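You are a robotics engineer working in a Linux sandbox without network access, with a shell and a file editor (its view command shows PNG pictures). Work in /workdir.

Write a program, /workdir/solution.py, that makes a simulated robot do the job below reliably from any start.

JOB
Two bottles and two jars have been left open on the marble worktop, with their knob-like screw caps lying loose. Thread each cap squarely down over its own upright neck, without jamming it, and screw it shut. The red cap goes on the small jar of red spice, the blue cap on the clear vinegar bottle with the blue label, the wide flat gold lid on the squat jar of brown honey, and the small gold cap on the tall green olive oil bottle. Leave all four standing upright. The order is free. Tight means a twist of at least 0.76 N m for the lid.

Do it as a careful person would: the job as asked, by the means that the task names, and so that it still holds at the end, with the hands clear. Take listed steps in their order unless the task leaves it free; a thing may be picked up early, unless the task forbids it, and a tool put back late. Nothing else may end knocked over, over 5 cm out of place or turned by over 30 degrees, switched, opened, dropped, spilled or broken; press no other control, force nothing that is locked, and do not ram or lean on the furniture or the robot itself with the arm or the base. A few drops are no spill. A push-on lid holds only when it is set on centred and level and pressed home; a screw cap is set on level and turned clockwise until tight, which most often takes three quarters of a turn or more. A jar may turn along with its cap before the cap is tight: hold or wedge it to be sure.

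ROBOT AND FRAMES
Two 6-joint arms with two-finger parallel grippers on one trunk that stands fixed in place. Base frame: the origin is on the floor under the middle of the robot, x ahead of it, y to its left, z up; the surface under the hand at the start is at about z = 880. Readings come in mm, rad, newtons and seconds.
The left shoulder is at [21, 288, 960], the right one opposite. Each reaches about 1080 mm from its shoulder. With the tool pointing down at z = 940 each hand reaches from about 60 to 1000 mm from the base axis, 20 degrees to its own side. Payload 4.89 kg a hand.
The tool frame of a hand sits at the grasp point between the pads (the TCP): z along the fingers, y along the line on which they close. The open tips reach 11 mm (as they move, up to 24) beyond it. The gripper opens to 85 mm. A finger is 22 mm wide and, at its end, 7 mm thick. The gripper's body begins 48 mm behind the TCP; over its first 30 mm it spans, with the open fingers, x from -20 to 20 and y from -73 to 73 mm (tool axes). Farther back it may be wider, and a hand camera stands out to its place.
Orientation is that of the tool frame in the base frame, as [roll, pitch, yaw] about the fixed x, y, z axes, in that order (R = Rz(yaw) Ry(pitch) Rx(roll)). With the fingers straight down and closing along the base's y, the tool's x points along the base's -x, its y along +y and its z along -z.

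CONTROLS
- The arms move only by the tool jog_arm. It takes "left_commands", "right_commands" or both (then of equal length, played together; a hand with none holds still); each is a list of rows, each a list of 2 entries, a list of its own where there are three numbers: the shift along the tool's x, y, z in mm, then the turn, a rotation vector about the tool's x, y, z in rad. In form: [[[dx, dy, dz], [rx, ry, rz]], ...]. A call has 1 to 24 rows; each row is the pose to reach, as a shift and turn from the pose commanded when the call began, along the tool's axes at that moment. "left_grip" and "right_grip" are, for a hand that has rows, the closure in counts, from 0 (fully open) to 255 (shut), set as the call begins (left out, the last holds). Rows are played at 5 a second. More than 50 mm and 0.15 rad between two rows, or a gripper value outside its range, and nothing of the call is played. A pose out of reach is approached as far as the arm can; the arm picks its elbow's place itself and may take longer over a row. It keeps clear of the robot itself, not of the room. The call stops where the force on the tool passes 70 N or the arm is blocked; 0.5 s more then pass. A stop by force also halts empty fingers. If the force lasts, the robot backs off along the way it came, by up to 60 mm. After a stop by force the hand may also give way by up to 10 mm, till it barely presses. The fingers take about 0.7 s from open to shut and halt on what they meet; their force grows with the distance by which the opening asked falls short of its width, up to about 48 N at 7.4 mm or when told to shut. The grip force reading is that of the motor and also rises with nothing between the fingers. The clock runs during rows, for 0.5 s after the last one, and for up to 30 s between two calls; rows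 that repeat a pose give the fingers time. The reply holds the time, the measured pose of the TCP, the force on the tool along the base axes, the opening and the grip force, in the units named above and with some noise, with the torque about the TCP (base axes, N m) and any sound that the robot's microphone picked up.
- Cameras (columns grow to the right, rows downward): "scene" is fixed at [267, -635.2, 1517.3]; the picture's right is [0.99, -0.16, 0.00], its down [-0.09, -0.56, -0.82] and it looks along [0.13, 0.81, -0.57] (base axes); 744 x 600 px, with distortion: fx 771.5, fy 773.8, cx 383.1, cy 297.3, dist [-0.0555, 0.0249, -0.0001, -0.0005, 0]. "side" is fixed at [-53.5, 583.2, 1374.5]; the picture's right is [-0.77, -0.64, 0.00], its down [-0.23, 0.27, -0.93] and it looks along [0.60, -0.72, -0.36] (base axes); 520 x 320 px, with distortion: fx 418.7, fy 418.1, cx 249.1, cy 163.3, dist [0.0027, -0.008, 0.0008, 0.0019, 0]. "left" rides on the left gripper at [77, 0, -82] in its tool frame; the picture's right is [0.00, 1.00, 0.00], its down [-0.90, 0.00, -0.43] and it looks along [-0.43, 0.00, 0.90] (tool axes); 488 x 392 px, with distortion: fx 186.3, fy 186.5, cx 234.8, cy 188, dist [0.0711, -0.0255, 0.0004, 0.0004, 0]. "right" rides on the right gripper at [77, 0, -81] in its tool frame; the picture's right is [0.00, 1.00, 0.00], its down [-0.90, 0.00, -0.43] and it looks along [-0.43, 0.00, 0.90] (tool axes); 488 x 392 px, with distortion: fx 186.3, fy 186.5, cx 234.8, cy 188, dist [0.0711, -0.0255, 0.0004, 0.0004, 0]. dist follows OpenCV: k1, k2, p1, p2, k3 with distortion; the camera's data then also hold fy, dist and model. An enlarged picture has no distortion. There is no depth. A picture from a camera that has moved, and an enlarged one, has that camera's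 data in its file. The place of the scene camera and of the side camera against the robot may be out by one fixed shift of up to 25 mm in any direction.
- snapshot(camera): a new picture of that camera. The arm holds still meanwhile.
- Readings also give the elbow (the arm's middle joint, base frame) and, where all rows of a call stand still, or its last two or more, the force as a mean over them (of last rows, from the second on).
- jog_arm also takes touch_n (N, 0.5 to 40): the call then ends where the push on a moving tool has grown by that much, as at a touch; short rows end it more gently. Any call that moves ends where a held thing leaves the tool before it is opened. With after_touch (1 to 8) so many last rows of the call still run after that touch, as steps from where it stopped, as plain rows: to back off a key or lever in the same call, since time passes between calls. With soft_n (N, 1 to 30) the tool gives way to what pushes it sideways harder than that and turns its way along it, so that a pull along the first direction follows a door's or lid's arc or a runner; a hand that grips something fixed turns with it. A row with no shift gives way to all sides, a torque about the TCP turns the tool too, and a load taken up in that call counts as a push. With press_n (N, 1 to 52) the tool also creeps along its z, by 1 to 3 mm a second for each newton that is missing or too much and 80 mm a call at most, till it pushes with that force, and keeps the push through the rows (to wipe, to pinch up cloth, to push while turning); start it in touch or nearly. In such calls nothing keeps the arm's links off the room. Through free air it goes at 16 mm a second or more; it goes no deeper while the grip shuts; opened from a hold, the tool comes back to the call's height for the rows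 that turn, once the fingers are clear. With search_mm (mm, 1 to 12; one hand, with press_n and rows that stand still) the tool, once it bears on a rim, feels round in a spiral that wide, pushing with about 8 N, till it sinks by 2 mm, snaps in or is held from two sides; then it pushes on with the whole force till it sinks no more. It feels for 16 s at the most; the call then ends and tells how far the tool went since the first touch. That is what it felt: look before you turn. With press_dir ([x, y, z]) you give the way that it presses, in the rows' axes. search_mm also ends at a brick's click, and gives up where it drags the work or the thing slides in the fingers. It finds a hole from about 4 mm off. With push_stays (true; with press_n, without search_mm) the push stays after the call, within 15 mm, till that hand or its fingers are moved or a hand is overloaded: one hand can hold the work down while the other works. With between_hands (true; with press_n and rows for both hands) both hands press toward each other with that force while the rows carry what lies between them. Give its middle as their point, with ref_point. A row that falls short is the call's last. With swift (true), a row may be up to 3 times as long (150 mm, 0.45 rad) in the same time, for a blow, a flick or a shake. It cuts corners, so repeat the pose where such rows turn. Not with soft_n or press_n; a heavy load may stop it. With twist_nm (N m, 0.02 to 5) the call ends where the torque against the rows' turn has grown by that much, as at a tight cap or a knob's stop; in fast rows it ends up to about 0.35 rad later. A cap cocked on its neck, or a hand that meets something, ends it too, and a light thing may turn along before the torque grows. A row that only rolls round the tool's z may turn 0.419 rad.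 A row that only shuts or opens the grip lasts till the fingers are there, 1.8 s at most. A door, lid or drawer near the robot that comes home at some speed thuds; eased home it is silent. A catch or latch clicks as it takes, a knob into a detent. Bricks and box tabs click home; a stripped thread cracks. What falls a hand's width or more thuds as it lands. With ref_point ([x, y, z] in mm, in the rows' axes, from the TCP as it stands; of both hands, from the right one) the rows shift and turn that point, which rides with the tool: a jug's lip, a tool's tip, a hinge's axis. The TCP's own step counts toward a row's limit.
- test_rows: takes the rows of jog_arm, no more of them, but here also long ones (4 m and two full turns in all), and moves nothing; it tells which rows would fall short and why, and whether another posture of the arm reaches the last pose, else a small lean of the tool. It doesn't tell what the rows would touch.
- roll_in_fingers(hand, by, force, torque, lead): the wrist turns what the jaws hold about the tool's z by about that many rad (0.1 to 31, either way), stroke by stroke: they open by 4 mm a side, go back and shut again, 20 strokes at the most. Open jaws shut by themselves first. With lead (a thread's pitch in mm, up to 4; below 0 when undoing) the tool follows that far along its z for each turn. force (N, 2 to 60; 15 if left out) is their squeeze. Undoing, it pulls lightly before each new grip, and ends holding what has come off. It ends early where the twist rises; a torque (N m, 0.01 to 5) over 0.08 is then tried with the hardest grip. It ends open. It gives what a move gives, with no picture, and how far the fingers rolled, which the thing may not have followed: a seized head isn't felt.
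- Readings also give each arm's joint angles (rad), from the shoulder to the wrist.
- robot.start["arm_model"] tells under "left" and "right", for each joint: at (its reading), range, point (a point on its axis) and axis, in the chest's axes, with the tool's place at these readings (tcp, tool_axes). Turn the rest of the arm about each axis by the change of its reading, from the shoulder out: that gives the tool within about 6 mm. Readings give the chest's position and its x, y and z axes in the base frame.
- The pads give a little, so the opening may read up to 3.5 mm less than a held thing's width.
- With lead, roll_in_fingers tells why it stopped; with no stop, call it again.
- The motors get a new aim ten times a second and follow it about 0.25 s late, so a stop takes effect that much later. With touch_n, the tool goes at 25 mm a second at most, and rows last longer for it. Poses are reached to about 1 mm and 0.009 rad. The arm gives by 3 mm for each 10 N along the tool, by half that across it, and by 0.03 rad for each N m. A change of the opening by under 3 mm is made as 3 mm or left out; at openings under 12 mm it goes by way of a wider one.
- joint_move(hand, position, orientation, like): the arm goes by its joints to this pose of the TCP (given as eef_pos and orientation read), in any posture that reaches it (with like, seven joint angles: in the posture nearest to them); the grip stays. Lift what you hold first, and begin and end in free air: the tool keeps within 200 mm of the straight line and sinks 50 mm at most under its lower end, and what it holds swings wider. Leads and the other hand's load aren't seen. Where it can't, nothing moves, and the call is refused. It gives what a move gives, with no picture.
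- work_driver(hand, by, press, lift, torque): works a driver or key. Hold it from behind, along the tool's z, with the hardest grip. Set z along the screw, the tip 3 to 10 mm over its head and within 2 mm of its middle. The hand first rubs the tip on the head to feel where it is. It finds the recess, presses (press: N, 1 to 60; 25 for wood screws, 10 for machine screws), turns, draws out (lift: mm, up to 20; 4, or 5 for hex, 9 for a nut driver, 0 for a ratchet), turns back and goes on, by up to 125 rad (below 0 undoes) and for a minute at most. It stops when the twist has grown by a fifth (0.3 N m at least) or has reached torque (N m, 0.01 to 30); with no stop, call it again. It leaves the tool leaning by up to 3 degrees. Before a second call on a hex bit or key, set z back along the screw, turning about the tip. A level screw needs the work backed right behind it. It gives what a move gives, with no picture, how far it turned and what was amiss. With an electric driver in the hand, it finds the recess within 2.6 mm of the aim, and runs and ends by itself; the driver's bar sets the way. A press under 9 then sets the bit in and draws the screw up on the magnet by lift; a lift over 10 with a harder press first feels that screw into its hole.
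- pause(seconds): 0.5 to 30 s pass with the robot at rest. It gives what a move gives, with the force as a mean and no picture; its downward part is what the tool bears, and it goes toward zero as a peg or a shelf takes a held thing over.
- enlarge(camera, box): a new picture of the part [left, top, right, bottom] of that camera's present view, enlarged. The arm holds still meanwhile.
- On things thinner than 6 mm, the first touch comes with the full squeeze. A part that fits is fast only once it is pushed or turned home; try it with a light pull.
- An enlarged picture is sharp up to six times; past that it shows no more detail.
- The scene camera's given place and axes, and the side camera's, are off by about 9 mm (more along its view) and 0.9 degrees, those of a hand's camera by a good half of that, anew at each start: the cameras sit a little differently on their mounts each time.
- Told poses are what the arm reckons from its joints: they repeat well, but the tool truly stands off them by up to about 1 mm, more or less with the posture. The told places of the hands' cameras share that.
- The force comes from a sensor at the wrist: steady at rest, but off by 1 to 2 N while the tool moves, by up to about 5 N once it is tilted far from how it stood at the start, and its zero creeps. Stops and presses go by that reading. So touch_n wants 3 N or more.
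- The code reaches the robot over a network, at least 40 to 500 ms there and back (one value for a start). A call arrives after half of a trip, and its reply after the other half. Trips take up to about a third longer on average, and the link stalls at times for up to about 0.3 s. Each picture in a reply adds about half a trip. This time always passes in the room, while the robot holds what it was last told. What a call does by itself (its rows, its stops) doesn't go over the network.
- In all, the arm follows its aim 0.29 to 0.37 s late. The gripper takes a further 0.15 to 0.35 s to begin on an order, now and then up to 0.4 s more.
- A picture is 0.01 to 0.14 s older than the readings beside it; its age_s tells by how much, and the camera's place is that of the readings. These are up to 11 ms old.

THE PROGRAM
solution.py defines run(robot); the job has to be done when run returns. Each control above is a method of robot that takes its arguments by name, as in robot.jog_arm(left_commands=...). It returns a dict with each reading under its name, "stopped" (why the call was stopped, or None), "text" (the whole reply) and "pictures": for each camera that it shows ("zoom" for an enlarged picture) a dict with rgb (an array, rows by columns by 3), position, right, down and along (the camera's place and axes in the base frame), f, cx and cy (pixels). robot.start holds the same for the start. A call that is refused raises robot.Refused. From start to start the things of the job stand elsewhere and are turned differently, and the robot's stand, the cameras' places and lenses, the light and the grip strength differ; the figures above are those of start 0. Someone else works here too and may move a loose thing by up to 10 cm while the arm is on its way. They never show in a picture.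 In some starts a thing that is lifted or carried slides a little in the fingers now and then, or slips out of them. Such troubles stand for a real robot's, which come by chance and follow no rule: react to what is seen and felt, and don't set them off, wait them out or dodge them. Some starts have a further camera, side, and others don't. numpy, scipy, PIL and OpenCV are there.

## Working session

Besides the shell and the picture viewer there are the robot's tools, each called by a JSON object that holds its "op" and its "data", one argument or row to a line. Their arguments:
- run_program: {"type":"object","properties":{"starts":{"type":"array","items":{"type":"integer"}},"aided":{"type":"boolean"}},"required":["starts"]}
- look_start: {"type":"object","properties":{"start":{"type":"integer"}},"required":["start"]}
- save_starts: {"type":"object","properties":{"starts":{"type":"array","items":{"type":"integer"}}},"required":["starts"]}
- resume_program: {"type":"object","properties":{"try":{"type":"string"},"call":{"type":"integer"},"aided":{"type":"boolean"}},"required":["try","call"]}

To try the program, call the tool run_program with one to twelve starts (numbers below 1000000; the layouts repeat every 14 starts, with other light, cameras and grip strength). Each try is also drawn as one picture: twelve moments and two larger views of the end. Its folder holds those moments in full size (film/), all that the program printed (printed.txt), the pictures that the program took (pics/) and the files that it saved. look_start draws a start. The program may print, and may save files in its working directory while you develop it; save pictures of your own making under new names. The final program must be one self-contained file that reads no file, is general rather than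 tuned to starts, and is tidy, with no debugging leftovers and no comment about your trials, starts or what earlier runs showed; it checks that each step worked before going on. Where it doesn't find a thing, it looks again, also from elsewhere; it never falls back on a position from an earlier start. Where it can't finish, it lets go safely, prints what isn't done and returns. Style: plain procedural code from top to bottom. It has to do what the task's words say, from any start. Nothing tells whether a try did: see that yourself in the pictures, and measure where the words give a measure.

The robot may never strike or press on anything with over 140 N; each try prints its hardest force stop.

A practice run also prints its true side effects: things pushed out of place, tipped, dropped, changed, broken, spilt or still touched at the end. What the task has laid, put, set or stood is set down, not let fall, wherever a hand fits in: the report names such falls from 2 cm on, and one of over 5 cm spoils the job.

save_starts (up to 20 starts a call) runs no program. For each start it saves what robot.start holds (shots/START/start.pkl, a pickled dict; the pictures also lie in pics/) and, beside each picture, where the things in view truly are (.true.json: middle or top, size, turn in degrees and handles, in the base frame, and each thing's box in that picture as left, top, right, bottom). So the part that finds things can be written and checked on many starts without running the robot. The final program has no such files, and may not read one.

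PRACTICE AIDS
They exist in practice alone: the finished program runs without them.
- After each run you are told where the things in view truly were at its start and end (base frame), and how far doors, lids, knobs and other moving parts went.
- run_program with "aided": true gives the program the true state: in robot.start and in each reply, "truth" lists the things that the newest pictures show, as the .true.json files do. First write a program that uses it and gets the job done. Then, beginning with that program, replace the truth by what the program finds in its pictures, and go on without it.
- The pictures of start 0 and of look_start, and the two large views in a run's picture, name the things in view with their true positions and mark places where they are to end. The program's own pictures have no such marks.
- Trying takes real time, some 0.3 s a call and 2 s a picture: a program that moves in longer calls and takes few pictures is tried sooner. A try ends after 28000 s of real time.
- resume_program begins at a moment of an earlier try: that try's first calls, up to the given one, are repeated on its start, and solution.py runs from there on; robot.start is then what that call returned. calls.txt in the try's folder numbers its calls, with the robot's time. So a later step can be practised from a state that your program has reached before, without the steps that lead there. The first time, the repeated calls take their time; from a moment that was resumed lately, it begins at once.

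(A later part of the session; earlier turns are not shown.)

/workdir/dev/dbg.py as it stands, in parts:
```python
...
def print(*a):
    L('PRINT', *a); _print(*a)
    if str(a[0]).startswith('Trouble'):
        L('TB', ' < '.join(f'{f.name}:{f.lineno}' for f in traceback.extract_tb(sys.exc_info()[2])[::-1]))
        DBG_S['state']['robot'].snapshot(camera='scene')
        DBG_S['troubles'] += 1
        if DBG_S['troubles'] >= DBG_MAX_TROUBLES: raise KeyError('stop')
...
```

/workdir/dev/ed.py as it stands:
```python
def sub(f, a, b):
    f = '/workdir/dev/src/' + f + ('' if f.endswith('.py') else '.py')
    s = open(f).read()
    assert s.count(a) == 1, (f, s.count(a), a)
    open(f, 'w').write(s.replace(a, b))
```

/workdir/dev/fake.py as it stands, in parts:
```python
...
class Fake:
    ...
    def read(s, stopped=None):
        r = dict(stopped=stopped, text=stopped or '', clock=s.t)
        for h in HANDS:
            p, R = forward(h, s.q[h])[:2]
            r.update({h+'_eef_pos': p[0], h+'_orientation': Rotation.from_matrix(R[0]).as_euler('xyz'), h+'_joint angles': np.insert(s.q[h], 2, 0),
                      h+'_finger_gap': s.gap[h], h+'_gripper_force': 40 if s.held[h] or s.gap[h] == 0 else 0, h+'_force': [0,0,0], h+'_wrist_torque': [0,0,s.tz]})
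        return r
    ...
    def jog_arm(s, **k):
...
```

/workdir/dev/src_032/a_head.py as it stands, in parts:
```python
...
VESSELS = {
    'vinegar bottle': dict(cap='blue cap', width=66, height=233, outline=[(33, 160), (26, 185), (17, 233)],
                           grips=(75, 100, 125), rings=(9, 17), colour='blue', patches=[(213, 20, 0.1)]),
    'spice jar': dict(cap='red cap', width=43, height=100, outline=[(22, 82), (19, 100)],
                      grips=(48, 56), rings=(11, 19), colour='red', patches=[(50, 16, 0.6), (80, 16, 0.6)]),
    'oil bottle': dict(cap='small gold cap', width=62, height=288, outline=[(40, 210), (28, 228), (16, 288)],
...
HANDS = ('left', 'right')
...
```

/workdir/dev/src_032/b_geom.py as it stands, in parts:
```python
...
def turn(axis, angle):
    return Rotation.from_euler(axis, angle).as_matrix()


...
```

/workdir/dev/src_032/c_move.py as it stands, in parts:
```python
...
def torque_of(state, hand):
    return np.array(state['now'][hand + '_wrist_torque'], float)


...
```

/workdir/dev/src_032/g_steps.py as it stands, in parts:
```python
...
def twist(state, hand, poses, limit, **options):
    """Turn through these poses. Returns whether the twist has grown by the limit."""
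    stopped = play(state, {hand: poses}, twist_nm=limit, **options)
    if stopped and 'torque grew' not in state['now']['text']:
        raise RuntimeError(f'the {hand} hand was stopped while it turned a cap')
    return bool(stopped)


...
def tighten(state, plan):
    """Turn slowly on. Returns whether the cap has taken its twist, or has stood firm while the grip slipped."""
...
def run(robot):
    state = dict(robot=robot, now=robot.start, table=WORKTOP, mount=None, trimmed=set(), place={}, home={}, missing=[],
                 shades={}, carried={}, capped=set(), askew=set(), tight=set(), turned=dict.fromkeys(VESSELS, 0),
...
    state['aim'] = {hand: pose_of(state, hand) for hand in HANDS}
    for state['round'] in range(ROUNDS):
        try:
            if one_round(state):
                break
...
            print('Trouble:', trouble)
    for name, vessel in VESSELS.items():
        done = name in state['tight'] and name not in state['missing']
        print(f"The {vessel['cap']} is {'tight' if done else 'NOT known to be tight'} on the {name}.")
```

{"op": "run_program", "data": {
  "starts": [9017,39],
  "aided": true
}}

```text
start 9017: the program ran to its end; ended at 1026 s after 538 calls; force stops 0; side effects: none; picture: runs/036_start9017/film.png
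truly, at the start (base frame, mm): spice jar middle [459.0, -149.0, 930.0], turned 146.0 degrees; honey jar middle [511.0, -24.0, 928.0], turned 99.0 degrees; bottle of white vinegar middle [521.0, -358.0, 996.0], turned -21.0 degrees; olive oil bottle middle [529.0, 199.0, 1024.0], turned -112.0 degrees; lid middle [380.0, 50.0, 887.0], turned 90.0 degrees; lid middle [380.0, 170.0, 890.0], turned 90.0 degrees; lid middle [370.0, -200.0, 889.0], turned 90.0 degrees; lid middle [370.0, -60.0, 889.0], turned 90.0 degrees; egg middle [630.0, -291.0, 904.0], turned 77.0 degrees
truly, at the end (base frame, mm): spice jar middle [459.0, -149.0, 930.0], turned 144.0 degrees; honey jar middle [511.0, -25.0, 928.0], turned 97.0 degrees; bottle of white vinegar middle [519.0, -359.0, 996.0], turned -25.0 degrees; olive oil bottle middle [527.0, 200.0, 1024.0], turned -113.0 degrees; lid middle [519.0, -359.0, 1107.0], turned 154.0 degrees; salt mill top middle [610.0, -610.0, 1009.0], turned to 0.0 degrees (shut 0.0, open 360.0); lid middle [527.0, 200.0, 1161.0], turned -172.0 degrees; pepper mill top middle [600.0, -690.0, 1009.0], turned to 0.0 degrees (shut 0.0, open 360.0)
truly, parts that move: dial turns from 0 (shut) to 355 (open) degrees: 0 at the start, 0 to 0 on the way, 0 at the end; salt mill top turns from 0 (shut) to 360 (open) degrees: 0 at the start, 0 to 0 on the way, 0 at the end; pepper mill top turns from 0 (shut) to 360 (open) degrees: 0 at the start, 0 to 0 on the way, 0 at the end; garlic press lever turns from 0 (shut) to 140 (open) degrees: -0 at the start, -0 to -0 on the way, -0 at the end
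The blue cap is tight on the vinegar bottle.
The red cap is tight on the spice jar.
The small gold cap is tight on the oil bottle.
The gold lid is tight on the honey jar.

start 39: the program ran to its end; ended at 1053 s after 519 calls; force stops 0; side effects: none; picture: runs/036_start39/film.png
truly, at the start (base frame, mm): spice jar middle [316.0, -121.0, 930.0], turned -16.0 degrees; honey jar middle [442.0, 59.0, 928.0], turned -61.0 degrees; bottle of white vinegar middle [326.0, -394.0, 996.0], turned 157.0 degrees; olive oil bottle middle [422.0, 203.0, 1024.0], turned 161.0 degrees; lid middle [320.0, -200.0, 889.0], turned 90.0 degrees; lid middle [330.0, 170.0, 890.0], turned 90.0 degrees; egg middle [580.0, -291.0, 904.0], turned 77.0 degrees; lid middle [330.0, 50.0, 887.0], turned 90.0 degrees; egg middle [579.0, -346.0, 904.0], turned 77.0 degrees; lid middle [320.0, -60.0, 889.0], turned 90.0 degrees
truly, at the end (base frame, mm): spice jar middle [317.0, -122.0, 930.0], turned -18.0 degrees; honey jar middle [442.0, 59.0, 928.0], turned -57.0 degrees; bottle of white vinegar middle [325.0, -394.0, 996.0], turned 154.0 degrees; olive oil bottle middle [423.0, 202.0, 1024.0], turned 160.0 degrees; lid middle [325.0, -394.0, 1107.0], turned 119.0 degrees; salt mill top middle [560.0, -610.0, 1009.0], turned to 0.0 degrees (shut 0.0, open 360.0); lid middle [423.0, 202.0, 1162.0], turned -159.0 degrees; pepper mill top middle [550.0, -690.0, 1009.0], turned to 0.0 degrees (shut 0.0, open 360.0); salt mill middle [560.0, -610.0, 934.0], turned 90.0 degrees
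truly, parts that move: dial turns from 0 (shut) to 355 (open) degrees: 0 at the start, 0 to 0 on the way, 0 at the end; garlic press lever turns from 0 (shut) to 140 (open) degrees: -0 at the start, -0 to -0 on the way, -0 at the end; salt mill top turns from 0 (shut) to 360 (open) degrees: 0 at the start, 0 to 0 on the way, 0 at the end; pepper mill top turns from 0 (shut) to 360 (open) degrees: 0 at the start, 0 to 0 on the way, 0 at the end
The blue cap is tight on the vinegar bottle.
The red cap is tight on the spice jar.
The small gold cap is tight on the oil bottle.
The gold lid is tight on the honey jar.
```

```bash
cd /workdir; for d in runs/036_*; do echo == $d; grep -E "^ALL" $d/log.txt | sed -E "s/'(vinegar|spice|oil|honey) [a-z]+': /\1/g; s/, '(blue|red|gold|small)[a-z ]+': \[[^]]*\]//g; s/\.0//g" | cut -c1-150; grep -E "^(PRINT Trouble|TOP|CRASH)" $d/log.txt | tr '\n' ';'; echo; done
d=runs/036_start39; awk '/^PLAN oil/{f=1} /^PLAN honey/{f=0} f' $d/log.txt | grep -E "screw_down/(twist|tighten)|TOP|TIGHTEN" | cut -c1-220
cat dev/src/[a-h]_*.py > solution.py; python3 -m py_compile solution.py; awk 'length>120{print FNR": too long"}' solution.py; grep -cE "DBG|pickle|H_find" solution.py
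```

```text
== runs/036_start39
ALL 6 [] {vinegar[327, -392], spice[316, -121], oil[422, 202], honey[442, 59]}
ALL 12 [] {vinegar[327, -392], spice[316, -121], oil[422, 203], honey[442, 60]}
ALL 18 [] {vinegar[326, -392], spice[316, -120], oil[422, 203], honey[441, 60]}
ALL 6 [] {vinegar[326, -395], spice[317, -121], oil[422, 201], honey[441, 58]}
ALL 6 [] {vinegar[326, -396], spice[317, -121], oil[421, 202], honey[442, 59]}
ALL 6 [] {vinegar[326, -395], spice[317, -121], oil[421, 202], honey[441, 59]}
ALL 6 [] {vinegar[326, -395], spice[318, -122], oil[422, 201], honey[441, 59]}
ALL 6 [] {vinegar[326, -395], spice[318, -122], oil[424, 202], honey[442, 59]}
ALL 6 [] {vinegar[326, -395], spice[318, -122], oil[422, 202], honey[441, 59]}
ALL 6 [] {vinegar[326, -395], spice[319, -122], oil[422, 202], honey[444, 58]}
ALL 6 [] {vinegar[326, -395], spice[318, -122], oil[422, 202], honey[443, 59]}
ALL 12 [] {vinegar[326, -395], spice[318, -122], oil[423, 202], honey[443, 58]}
ALL 18 [] {vinegar[325, -394], spice[318, -122], oil[422, 202], honey[443, 59]}
TOP 2.3;TOP 2.5;TOP 2.6;TOP 2.4;
== runs/036_start9017
ALL 6 [] {vinegar[519, -357], spice[458, -149], oil[525, 199], honey[510, -24]}
ALL 12 [] {vinegar[521, -358], spice[459, -149], oil[530, 199], honey[510, -24]}
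ALL 18 [] {vinegar[521, -358], spice[458, -149], oil[530, 199], honey[510, -24]}
ALL 6 [] {vinegar[520, -359], spice[457, -149], oil[527, 199], honey[509, -24]}
ALL 6 [] {vinegar[518, -359], spice[458, -148], oil[524, 199], honey[509, -24]}
ALL 6 [] {vinegar[518, -359], spice[459, -150], oil[523, 199], honey[509, -24]}
ALL 6 [] {vinegar[518, -359], spice[459, -150], oil[529, 199], honey[509, -24]}
ALL 6 ['oil bottle'] {vinegar[518, -359], spice[459, -150], honey[510, -24]}
ALL 12 [] {vinegar[519, -359], spice[459, -150], oil[530, 200], honey[510, -24]}
ALL 6 ['oil bottle'] {vinegar[518, -359], spice[459, -149], honey[510, -24]}
ALL 12 [] {vinegar[519, -359], spice[459, -150], oil[528, 200], honey[510, -24]}
ALL 6 ['oil bottle'] {vinegar[518, -359], spice[459, -150], honey[511, -25]}
ALL 12 [] {vinegar[519, -359], spice[459, -150], oil[527, 200], honey[511, -25]}
ALL 6 [] {vinegar[518, -359], spice[459, -150], oil[529, 201], honey[510, -25]}
ALL 12 [] {vinegar[519, -359], spice[459, -150], oil[528, 201], honey[510, -25]}
ALL 18 [] {vinegar[519, -359], spice[459, -150], oil[528, 201], honey[510, -26]}
TOP 2.6;TOP 3.1;TOP 3.1;TOP 2.6;
C 342 696.6 screw_down/twist {'twist_nm': 0.15, 'press_n': 6}  L[422.8, 202.4, 1178.8] y1.59 F[-0.7, 0.8, 5.3] T0.03 g32.4/49 (r F3 g62) gold:(423,202,1163,-53,0) 
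C 351 715.9 screw_down/twist {'twist_nm': 0.15, 'press_n': 6}  L[422.9, 202.2, 1180.6] y2.81 F[-0.1, 0.3, 0.1] T-0.27 g32.4/49 (r F4 g62) olive oil:(423,202,1024,161,0) gold:(423,202,1162,-144,0) ['stopped in row 13 (lef
C 355 727.2 screw_down/tighten/twist {'twist_nm': np.float64(0.82)}  L[423.3, 202.2, 1180.8] y-2.02 F[0.5, -0.2, -0.1] T0.39 g32.4/49 (r F5 g62) olive oil:(423,202,1024,159,0) gold:(423,202,1162,-152,0) 
C 356 731.1 screw_down/tighten/twist {'twist_nm': np.float64(0.41)}  L[423.2, 202.2, 1180.7] y-2.16 F[1.0, -0.5, 0.4] T0.51 g32.4/48 (r F5 g62) gold:(423,202,1162,-161,0) 
C 357 735.1 screw_down/tighten/twist {'twist_nm': np.float64(0.29)}  L[423.3, 202.2, 1180.7] y-2.32 F[1.5, -0.4, 0.7] T0.42 g31.9/49 (r F5 g62) gold:(423,202,1162,-160,0) 
TIGHTEN True
TOP 2.6
0
```

```bash
cd /workdir; sed -n 355,358p runs/036_start39/calls.txt; cat > solution.py <<'E'
import numpy as np
def tr(r):
    return [(t['name'][:5], t.get('centre'), t.get('yaw')) for t in r.get('truth') or [] if t['name'] == 'olive oil bottle' or (t['name'] == 'lid' and t['centre'][2] > 1140)]
def run(robot):
    r = robot.start
    print(r['left_wrist_torque'], tr(r))
    for k in range(24):
        r = robot.jog_arm(left_commands=[[[0, 0, 0], [0, 0, 0.01 * i]] for i in range(1, 6)], twist_nm=max(0.9 - r['left_wrist_torque'][2], 0.05))
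        print(k, r['left_wrist_torque'][2], r['left_finger_gap'], bool(r['stopped']), [(n, y) for n, c, y in tr(r)])
E
```

```text
355 727.2 s jog_arm
356 731.1 s jog_arm
357 735.1 s jog_arm
358 736.6 s jog_arm
```

{"op": "resume_program", "data": {
  "try": "036_start39",
  "call": 357,
  "aided": true
}}

```text
start 39: the program ran to its end; ended at 783 s after 24 calls; force stops 0; side effects: olive oil is still touched; olive oil/cap is still touched; picture: runs/037_start39/film.png
truly, at the start (base frame, mm): spice jar middle [316.0, -121.0, 930.0], turned -16.0 degrees; honey jar middle [442.0, 59.0, 928.0], turned -61.0 degrees; bottle of white vinegar middle [326.0, -394.0, 996.0], turned 157.0 degrees; olive oil bottle middle [422.0, 203.0, 1024.0], turned 161.0 degrees; lid middle [320.0, -200.0, 889.0], turned 90.0 degrees; lid middle [330.0, 170.0, 890.0], turned 90.0 degrees; egg middle [580.0, -291.0, 904.0], turned 77.0 degrees; lid middle [330.0, 50.0, 887.0], turned 90.0 degrees; egg middle [579.0, -346.0, 904.0], turned 77.0 degrees; lid middle [320.0, -60.0, 889.0], turned 90.0 degrees
truly, at the end (base frame, mm): spice jar middle [317.0, -122.0, 930.0], turned -18.0 degrees; honey jar middle [442.0, 59.0, 928.0], turned -61.0 degrees; bottle of white vinegar middle [325.0, -394.0, 996.0], turned 154.0 degrees; olive oil bottle middle [424.0, 202.0, 1024.0], turned 159.0 degrees; lid middle [424.0, 202.0, 1161.0], turned -164.0 degrees; lid middle [330.0, 50.0, 887.0], turned 90.0 degrees; glass scraps bowl middle [610.0, 155.0, 913.0], turned 90.0 degrees; dial middle [710.0, 280.0, 928.0], turned to 0.0 degrees (shut 0.0, open 355.0); kitchen timer middle [710.0, 280.0, 897.0], turned 70.0 degrees; lid middle [317.0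, -122.0, 974.0], turned 171.0 degrees; ramekin middle [740.0, 135.0, 903.0], turned 90.0 degrees; kitchen scale middle [650.0, 470.0, 889.0], turned 90.0 degrees
truly, parts that move: dial turns from 0 (shut) to 355 (open) degrees: 0 at the start, 0 to 0 on the way, 0 at the end; garlic press lever turns from 0 (shut) to 140 (open) degrees: -0 at the start, -0 to -0 on the way, -0 at the end; salt mill top turns from 0 (shut) to 360 (open) degrees: 0 at the start, 0 to 0 on the way, 0 at the end; pepper mill top turns from 0 (shut) to 360 (open) degrees: 0 at the start, 0 to 0 on the way, 0 at the end
[0.01, 0.03, 0.42] [('olive', [423.0, 202.0, 1024.0], 159.0), ('lid', [423.0, 202.0, 1162.0], -160.0)]
0 0.51 31.9 False [('olive', 159.0), ('lid', -162.0)]
1 0.57 31.9 False [('olive', 159.0), ('lid', -164.0)]
2 0.73 31.9 False [('olive', 159.0), ('lid', -164.0)]
3 0.83 32.4 False [('olive', 159.0), ('lid', -164.0)]
4 0.66 32.4 False [('olive', 159.0), ('lid', -164.0)]
5 0.6 32.4 False [('olive', 159.0), ('lid', -164.0)]
6 0.5 32.4 False [('olive', 159.0), ('lid', -164.0)]
7 0.47 32.4 False [('olive', 159.0), ('lid', -164.0)]
8 0.43 32.4 False [('olive', 159.0), ('lid', -164.0)]
9 0.46 32.4 False [('olive', 159.0), ('lid', -164.0)]
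10 0.54 32.4 False [('olive', 159.0), ('lid', -164.0)]
11 0.65 32.4 False [('olive', 159.0), ('lid', -164.0)]
12 0.77 32.4 False [('olive', 159.0), ('lid', -164.0)]
13 0.66 32.4 False [('olive', 159.0), ('lid', -164.0)]
14 0.63 32.4 False [('olive', 159.0), ('lid', -164.0)]
15 0.55 32.4 False [('olive', 159.0), ('lid', -164.0)]
16 0.48 32.4 False [('olive', 159.0), ('lid', -164.0)]
17 0.31 32.4 False [('olive', 159.0), ('lid', -163.0)]
18 0.38 31.9 False [('olive', 159.0), ('lid', -164.0)]
19 0.54 31.9 False [('olive', 159.0), ('lid', -164.0)]
20 0.69 31.9 False [('olive', 159.0), ('lid', -164.0)]
21 0.84 31.9 False [('olive', 159.0), ('lid', -165.0)]
22 0.7 32.4 False [('olive', 159.0), ('lid', -164.0)]
23 0.63 32.4 False [('olive', 159.0), ('lid', -164.0)]
```

```bash
cd /workdir; cat dev/src/[a-h]_*.py > solution.py; ls runs | tail -2; cat runs/$(ls runs | tail -1)/printed.txt
```

```text
036_start9017
037_start39
[0.01, 0.03, 0.42] [('olive', [423.0, 202.0, 1024.0], 159.0), ('lid', [423.0, 202.0, 1162.0], -160.0)]
0 0.51 31.9 False [('olive', 159.0), ('lid', -162.0)]
1 0.57 31.9 False [('olive', 159.0), ('lid', -164.0)]
2 0.73 31.9 False [('olive', 159.0), ('lid', -164.0)]
3 0.83 32.4 False [('olive', 159.0), ('lid', -164.0)]
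4 0.66 32.4 False [('olive', 159.0), ('lid', -164.0)]
5 0.6 32.4 False [('olive', 159.0), ('lid', -164.0)]
6 0.5 32.4 False [('olive', 159.0), ('lid', -164.0)]
7 0.47 32.4 False [('olive', 159.0), ('lid', -164.0)]
8 0.43 32.4 False [('olive', 159.0), ('lid', -164.0)]
9 0.46 32.4 False [('olive', 159.0), ('lid', -164.0)]
10 0.54 32.4 False [('olive', 159.0), ('lid', -164.0)]
11 0.65 32.4 False [('olive', 159.0), ('lid', -164.0)]
12 0.77 32.4 False [('olive', 159.0), ('lid', -164.0)]
13 0.66 32.4 False [('olive', 159.0), ('lid', -164.0)]
14 0.63 32.4 False [('olive', 159.0), ('lid', -164.0)]
15 0.55 32.4 False [('olive', 159.0), ('lid', -164.0)]
16 0.48 32.4 False [('olive', 159.0), ('lid', -164.0)]
17 0.31 32.4 False [('olive', 159.0), ('lid', -163.0)]
18 0.38 31.9 False [('olive', 159.0), ('lid', -164.0)]
19 0.54 31.9 False [('olive', 159.0), ('lid', -164.0)]
20 0.69 31.9 False [('olive', 159.0), ('lid', -164.0)]
21 0.84 31.9 False [('olive', 159.0), ('lid', -165.0)]
22 0.7 32.4 False [('olive', 159.0), ('lid', -164.0)]
23 0.63 32.4 False [('olive', 159.0), ('lid', -164.0)]
```

```bash
cd /workdir/dev; python3 - <<'E'
from ed import sub
sub('a_head', """# firm: the least twist that will do where the pads slip on a narrow cap before that;
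# likeness: the least that counts as a sight of a cap which may show only faintly.
CAPS = {
    'blue cap': dict(width=32, height=18, depth=14, rings=(12, 19), colour='blue', twist=0.82, firm=0.4),
    'red cap': dict(width=39, height=18, depth=14, rings=(15, 22), colour='red', twist=0.82, firm=0.45),
    'gold lid': dict(width=60, height=14, depth=11, rings=(22, 33), colour='gold', twist=1.1, firm=0.85),
    'small gold cap': dict(width=33, height=20, depth=16, rings=(12, 19), colour='gold', twist=0.82, firm=0.4,
                           likeness=0.02),
""", """# firm: the least twist that will do where the pads slip before that; nudges: how many slow turns it gets from then on;
# likeness: the least that counts as a sight of a cap which may show only faintly.
CAPS = {
    'blue cap': dict(width=32, height=18, depth=14, rings=(12, 19), colour='blue', twist=0.82, firm=0.4, nudges=4),
    'red cap': dict(width=39, height=18, depth=14, rings=(15, 22), colour='red', twist=0.82, firm=0.5, nudges=4),
    'gold lid': dict(width=60, height=14, depth=11, rings=(22, 33), colour='gold', twist=1.1, firm=0.85, nudges=3),
    'small gold cap': dict(width=33, height=20, depth=16, rings=(12, 19), colour='gold', twist=0.82, firm=0.45,
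                           nudges=10, likeness=0.02),
""")
sub('g_steps', """    for _ in range(6):
        place, axes = state['aim'][hand]
        wanting""", """    for _ in range(min(len(plan['rolls']) - 2, 12)):
        place, axes = state['aim'][hand]
        wanting""")
sub('g_steps', """            return True
        if firm or torque_of(state, hand)[2] - idle > cap['firm']:
            firm += 1
        if firm == 3:
""", """            return True
        state['turned'][plan['name']] += 0.15
        if firm or torque_of(state, hand)[2] - idle > cap['firm']:
            firm += 1
        if firm == cap['nudges']:
""")
E
sed -n '/^def tighten/,/^def top_of_cap/p' src/g_steps.py; ./mk.sh
```

```text
def tighten(state, plan):
    """Turn slowly on. Returns whether the cap has taken its twist, or has stood firm while the grip slipped."""
    hand, cap = plan['capper'], CAPS[plan['cap']]
    idle, firm = torque_of(state, hand)[2], 0
    for _ in range(min(len(plan['rolls']) - 2, 12)):
        place, axes = state['aim'][hand]
        wanting = cap['twist'] - (torque_of(state, hand)[2] - idle)
        if wanting < 0.03 or twist(state, hand, [(place, axes @ turn('z', 0.01 * k)) for k in range(1, 16)], wanting):
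            return True
        state['turned'][plan['name']] += 0.15
        if firm or torque_of(state, hand)[2] - idle > cap['firm']:
            firm += 1
        if firm == cap['nudges']:
            break
    return firm > 0


def screw_down(state, plan):
    """Turn the cap clockwise, stroke by stroke, until the twist rises; then slowly on. Returns whether it got tight."""
    name, cap, hand = plan['name'], plan['cap'], plan['capper']
    place, stroke = over_neck(state, plan, 1.5 - CAPS[cap]['depth'])
    come_down(state, hand, name, place, stroke[0], CAPS[cap]['width'] + 12)
    while state['turned'][name] < 15:
        regrip(state, plan, place, stroke, 0)
        press(state, hand, 4)
        level = np.append(place[:2], state['aim'][hand][0][2])
        snug = twist(state, hand, [(level, axes) for axes in stroke[1:]], 0.15, press_n=6)
        state['turned'][name] += max(roll_index(state, hand, stroke), 1) * ROLL_STEP
        if snug and state['turned'][name] < 2.5:
            return False
        if snug:
            regrip(state, plan, place, stroke, 0)
            if tighten(state, plan):
                return True
    return False


def top_of_cap(state, plan):
1502 ../solution.py
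```

{"op": "run_program", "data": {
  "starts": [39,33,12,9],
  "aided": true
}}

```text
start 39: the program ran to its end; ended at 987 s after 469 calls; force stops 0; side effects: none; picture: runs/038_start39/film.png
truly, at the start (base frame, mm): spice jar middle [316.0, -121.0, 930.0], turned -16.0 degrees; honey jar middle [442.0, 59.0, 928.0], turned -61.0 degrees; bottle of white vinegar middle [326.0, -394.0, 996.0], turned 157.0 degrees; olive oil bottle middle [422.0, 203.0, 1024.0], turned 161.0 degrees; lid middle [320.0, -200.0, 889.0], turned 90.0 degrees; lid middle [330.0, 170.0, 890.0], turned 90.0 degrees; egg middle [580.0, -291.0, 904.0], turned 77.0 degrees; lid middle [330.0, 50.0, 887.0], turned 90.0 degrees; egg middle [579.0, -346.0, 904.0], turned 77.0 degrees; lid middle [320.0, -60.0, 889.0], turned 90.0 degrees
truly, at the end (base frame, mm): spice jar middle [317.0, -121.0, 930.0], turned -17.0 degrees; honey jar middle [442.0, 59.0, 928.0], turned -58.0 degrees; bottle of white vinegar middle [325.0, -393.0, 996.0], turned 154.0 degrees; olive oil bottle middle [421.0, 203.0, 1024.0], turned 159.0 degrees; lid middle [325.0, -393.0, 1107.0], turned 119.0 degrees; salt mill top middle [560.0, -610.0, 1009.0], turned to 0.0 degrees (shut 0.0, open 360.0); lid middle [421.0, 203.0, 1161.0], turned -165.0 degrees; pepper mill top middle [550.0, -690.0, 1009.0], turned to 0.0 degrees (shut 0.0, open 360.0); salt mill middle [560.0, -610.0, 934.0], turned 90.0 degrees
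truly, parts that move: dial turns from 0 (shut) to 355 (open) degrees: 0 at the start, 0 to 0 on the way, 0 at the end; garlic press lever turns from 0 (shut) to 140 (open) degrees: -0 at the start, -0 to -0 on the way, -0 at the end; salt mill top turns from 0 (shut) to 360 (open) degrees: 0 at the start, 0 to 0 on the way, 0 at the end; pepper mill top turns from 0 (shut) to 360 (open) degrees: 0 at the start, 0 to 0 on the way, 0 at the end
The blue cap is tight on the vinegar bottle.
The red cap is tight on the spice jar.
The small gold cap is tight on the oil bottle.
The gold lid is tight on the honey jar.

start 33: the program ran to its end; ended at 914 s after 468 calls; force stops 0; side effects: none; picture: runs/038_start33/film.png
truly, at the start (base frame, mm): spice jar middle [438.0, -89.0, 930.0], turned -4.0 degrees; honey jar middle [425.0, 116.0, 928.0], turned -168.0 degrees; bottle of white vinegar middle [442.0, -307.0, 996.0], turned 134.0 degrees; olive oil bottle middle [494.0, 224.0, 1024.0], turned 94.0 degrees; lid middle [320.0, -150.0, 889.0], turned 90.0 degrees; lid middle [330.0, 220.0, 890.0], turned 90.0 degrees; lid middle [330.0, 100.0, 887.0], turned 90.0 degrees
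truly, at the end (base frame, mm): spice jar middle [438.0, -89.0, 930.0], turned -5.0 degrees; honey jar middle [424.0, 116.0, 928.0], turned -176.0 degrees; bottle of white vinegar middle [440.0, -306.0, 996.0], turned 132.0 degrees; olive oil bottle middle [493.0, 225.0, 1024.0], turned 93.0 degrees; lid middle [440.0, -306.0, 1107.0], turned 142.0 degrees; salt mill top middle [560.0, -560.0, 1009.0], turned to 0.0 degrees (shut 0.0, open 360.0); lid middle [493.0, 225.0, 1161.0], turned -176.0 degrees; pepper mill top middle [550.0, -640.0, 1009.0], turned to 0.0 degrees (shut 0.0, open 360.0); salt mill middle [560.0, -560.0, 934.0], turned 90.0 degrees; pepper mill middle [550.0, -640.0, 934.0], turned 90.0 degrees
truly, parts that move: dial turns from 0 (shut) to 355 (open) degrees: 0 at the start, 0 to 0 on the way, 0 at the end; garlic press lever turns from 0 (shut) to 140 (open) degrees: -0 at the start, -0 to -0 on the way, -0 at the end; salt mill top turns from 0 (shut) to 360 (open) degrees: 0 at the start, 0 to 0 on the way, 0 at the end; pepper mill top turns from 0 (shut) to 360 (open) degrees: 0 at the start, 0 to 0 on the way, 0 at the end
The blue cap is tight on the vinegar bottle.
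The red cap is tight on the spice jar.
The small gold cap is tight on the oil bottle.
The gold lid is tight on the honey jar.

start 12: the program ran to its end; ended at 1069 s after 503 calls; force stops 0; side effects: none; picture: runs/038_start12/film.png
truly, at the start (base frame, mm): spice jar middle [397.0, -49.0, 930.0], turned -150.0 degrees; honey jar middle [479.0, 134.0, 928.0], turned -102.0 degrees; bottle of white vinegar middle [500.0, -59.0, 996.0], turned -126.0 degrees; olive oil bottle middle [434.0, 267.0, 1024.0], turned 168.0 degrees; lid middle [320.0, -150.0, 889.0], turned 90.0 degrees; lid middle [320.0, -10.0, 889.0], turned 90.0 degrees; lid middle [330.0, 220.0, 890.0], turned 90.0 degrees; lid middle [330.0, 100.0, 887.0], turned 90.0 degrees
truly, at the end (base frame, mm): spice jar middle [398.0, -49.0, 930.0], turned -157.0 degrees; honey jar middle [480.0, 134.0, 928.0], turned -107.0 degrees; bottle of white vinegar middle [499.0, -59.0, 996.0], turned -128.0 degrees; olive oil bottle middle [433.0, 267.0, 1024.0], turned 166.0 degrees; lid middle [433.0, 267.0, 1161.0], turned -164.0 degrees; salt mill top middle [560.0, -560.0, 1009.0], turned to 0.0 degrees (shut 0.0, open 360.0); pepper mill top middle [550.0, -640.0, 1009.0], turned to 0.0 degrees (shut 0.0, open 360.0); salt mill middle [560.0, -560.0, 934.0], turned 90.0 degrees; pepper mill middle [550.0, -640.0, 934.0], turned 90.0 degrees
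truly, parts that move: dial turns from 0 (shut) to 355 (open) degrees: 0 at the start, 0 to 0 on the way, 0 at the end; garlic press lever turns from 0 (shut) to 140 (open) degrees: -0 at the start, -0 to -0 on the way, -0 at the end; salt mill top turns from 0 (shut) to 360 (open) degrees: 0 at the start, 0 to 0 on the way, 0 at the end; pepper mill top turns from 0 (shut) to 360 (open) degrees: 0 at the start, 0 to 0 on the way, 0 at the end
The blue cap is tight on the vinegar bottle.
The red cap is tight on the spice jar.
The small gold cap is tight on the oil bottle.
The gold lid is tight on the honey jar.

start 9: the program ran to its end; ended at 981 s after 497 calls; force stops 0; side effects: none; picture: runs/038_start9/film.png
truly, at the start (base frame, mm): spice jar middle [437.0, -4.0, 930.0], turned -49.0 degrees; honey jar middle [504.0, 150.0, 928.0], turned 84.0 degrees; bottle of white vinegar middle [471.0, -332.0, 996.0], turned -178.0 degrees; olive oil bottle middle [470.0, 273.0, 1024.0], turned 108.0 degrees; lid middle [370.0, -150.0, 889.0], turned 90.0 degrees; lid middle [370.0, -10.0, 889.0], turned 90.0 degrees; lid middle [380.0, 100.0, 887.0], turned 90.0 degrees
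truly, at the end (base frame, mm): spice jar middle [436.0, -3.0, 930.0], turned -66.0 degrees; honey jar middle [503.0, 150.0, 928.0], turned 81.0 degrees; bottle of white vinegar middle [470.0, -333.0, 996.0], turned 174.0 degrees; olive oil bottle middle [457.0, 313.0, 1024.0], turned 107.0 degrees; lid middle [457.0, 313.0, 1161.0], turned -172.0 degrees; lid middle [470.0, -333.0, 1107.0], turned 135.0 degrees; salt mill top middle [610.0, -560.0, 1009.0], turned to 0.0 degrees (shut 0.0, open 360.0); pepper mill top middle [600.0, -640.0, 1009.0], turned to 0.0 degrees (shut 0.0, open 360.0)
truly, parts that move: dial turns from 0 (shut) to 355 (open) degrees: 0 at the start, 0 to 0 on the way, 0 at the end; salt mill top turns from 0 (shut) to 360 (open) degrees: 0 at the start, 0 to 0 on the way, 0 at the end; pepper mill top turns from 0 (shut) to 360 (open) degrees: 0 at the start, 0 to 0 on the way, 0 at the end
The blue cap is tight on the vinegar bottle.
The red cap is tight on the spice jar.
The small gold cap is tight on the oil bottle.
The gold lid is tight on the honey jar.
```

```bash
cd /workdir; cat dev/src/[a-h]_*.py > solution.py; cd runs; for d in 038_*; do echo "== $d"; grep -E "tighten|^TIGHTEN|screw_down/regrip/shut_on" $d/log.txt | awk '/shut_on/{last=$0; next} /TIGHTEN/{print s; s=""; next} {if(s==""){match(last,/ T-?[0-9.]+ g[0-9.]+\/[0-9]+/); s="idle" substr(last,RSTART,RLENGTH) " ->"}; match($0,/ T-?[0-9.]+/); s=s substr($0,RSTART,RLENGTH) (index($0,"torque grew")?"*":""); if(match($0,/(gold|blue|red|LID):\([^)]*\)/)){split(substr($0,RSTART,RLENGTH),a,","); s=s "[" a[4] "]"}}'; grep -E "^(PRINT Trouble|TOP|CRASH)" $d/log.txt | tr '\n' ';'; echo; done
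```

```text
== 038_start12
idle T0.0 g31.2/43 -> T0.29[-164] T0.5[-173] T0.2*[-173]
idle T0.02 g38.7/43 -> T0.3[-156] T0.45[-165] T0.1*[-172]
idle T0.02 g32.4/42 -> T0.41[-151] T0.52[-159] T0.69[-164] T0.49[-163] T0.68[-164] T0.16*[-164]
idle T0.0 g58.8/43 -> T0.57[146] T0.89[139] T0.09*[135]
TOP 2.6;TOP 2.6;TOP 2.5;TOP 3.3;
== 038_start33
idle T-0.01 g31.2/48 -> T0.3[151] T0.34[142] T0.14*[141]
idle T0.02 g39.4/47 -> T0.28[178] T0.41[170] T0.14*[162]
idle T0.01 g32.4/48 -> T0.39[-163] T0.51[-170] T0.74[-176] T0.14*
idle T-0.06 g58.9/48 -> T0.39[-135] T0.88[-143] T0.2*[-146]
TOP 2.4;TOP 2.5;TOP 2.6;TOP 2.7;
== 038_start39
idle T0.01 g31.2/49 -> T0.28[130] T0.32[122] T0.18*[119]
idle T-0.01 g38.9/48 -> T0.33[-173] T0.43[179] T0.07*[174]
idle T-0.02 g32.4/49 -> T0.4[-153] T0.51[-161] T0.39[-164] T0.69[-165] T0.06*
idle T0.01 g59.3/49 -> T0.94[-179] T0.78[179] T0.11*[178]
TOP 3.4;TOP 3.7;TOP 3.8;TOP 3.5;
== 038_start9
idle T0.07 g31.2/44 -> T0.28[151] T0.31[143] T0.65[136] T0.22*[135]
idle T0.02 g38.7/44 -> T0.3[-163] T0.42[-172] T0.62[-180] T0.28[171] T0.17*[168]
idle T0.0 g32.5/44 -> T0.4[-160] T0.5[-166] T0.54[-172] T0.16*[-173]
idle T-0.02 g59.3/43 -> T0.64[-96] T1.05[-103] T0.04*[-104]
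TOP 3.2;TOP 3.1;TOP 3.5;TOP 3.3;
```

```bash
cd /workdir/dev; python3 - <<'E'
from ed import sub
s=open('src/g_steps.py').read()
old=s[s.index('def tighten'):s.index('def screw_down')]
sub('g_steps', old, '''def tighten(state, plan):
    """Turn slowly on until the cap takes its twist, or stands firm while the pads slip. Returns the most it took."""
    hand, cap = plan['capper'], CAPS[plan['cap']]
    idle = torque_of(state, hand)[2]
    taken = most = nudges = 0
    for _ in range(min(len(plan['rolls']) - 2, 12)):
        place, axes = state['aim'][hand]
        if twist(state, hand, [(place, axes @ turn('z', 0.01 * k)) for k in range(1, 16)], cap['twist'] - taken):
            return cap['twist']
        state['turned'][plan['name']] += 0.15
        taken = torque_of(state, hand)[2] - idle
        most = max(most, taken)
        if most > cap['firm']:
            nudges += 1
        if most > cap['twist'] - 0.03 or nudges == cap['nudges']:
            break
    return most


''')
sub('g_steps', """            if tighten(state, plan):
""", """            state['twist'][name] = tighten(state, plan)
            if state['twist'][name] > CAPS[cap]['firm']:
""")
sub('g_steps', "setbacks=dict.fromkeys(VESSELS, 0), vain_looks=0, hold=None, failed={hand: [] for hand in HANDS})",
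 "twist={}, setbacks=dict.fromkeys(VESSELS, 0), vain_looks=0, hold=None,\n                 failed={hand: [] for hand in HANDS})")
sub('g_steps', """        done = name in state['tight'] and name not in state['missing']
        print(f"The {vessel['cap']} is {'tight' if done else 'NOT known to be tight'} on the {name}.")
""", """        if name in state['tight'] and name not in state['missing']:
            print(f"The {vessel['cap']} is tight on the {name}, with a twist of {state['twist'][name]:.2f} N m.")
        else:
            print(f"NOT DONE: the {vessel['cap']} is not known to be tight on the {name}.")
""")
E
cp -r src src_039; cat src/[a-h]_*.py > ../solution.py; cd ..; python3 -m py_compile solution.py; awk 'length>120{print FNR": too long"}' solution.py; grep -cE "DBG|pickle|H_find|truth" solution.py; tail -22 solution.py; python3 -c "print([(n,n%14) for n in (50,51,52,53,54,55,56,57,59,60,61,62)])"
```

```text
0
    else:
        next_step(state, names)
    return False


def run(robot):
    state = dict(robot=robot, now=robot.start, table=WORKTOP, mount=None, trimmed=set(), place={}, home={}, missing=[],
                 shades={}, carried={}, capped=set(), askew=set(), tight=set(), turned=dict.fromkeys(VESSELS, 0),
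                 twist={}, setbacks=dict.fromkeys(VESSELS, 0), vain_looks=0, hold=None,
                 failed={hand: [] for hand in HANDS})
    state['aim'] = {hand: pose_of(state, hand) for hand in HANDS}
    for state['round'] in range(ROUNDS):
        try:
            if one_round(state):
                break
        except (RuntimeError, ValueError, robot.Refused) as trouble:
            print('Trouble:', trouble)
    for name, vessel in VESSELS.items():
        if name in state['tight'] and name not in state['missing']:
            print(f"The {vessel['cap']} is tight on the {name}, with a twist of {state['twist'][name]:.2f} N m.")
        else:
            print(f"NOT DONE: the {vessel['cap']} is not known to be tight on the {name}.")
[(50, 8), (51, 9), (52, 10), (53, 11), (54, 12), (55, 13), (56, 0), (57, 1), (59, 3), (60, 4), (61, 5), (62, 6)]
```

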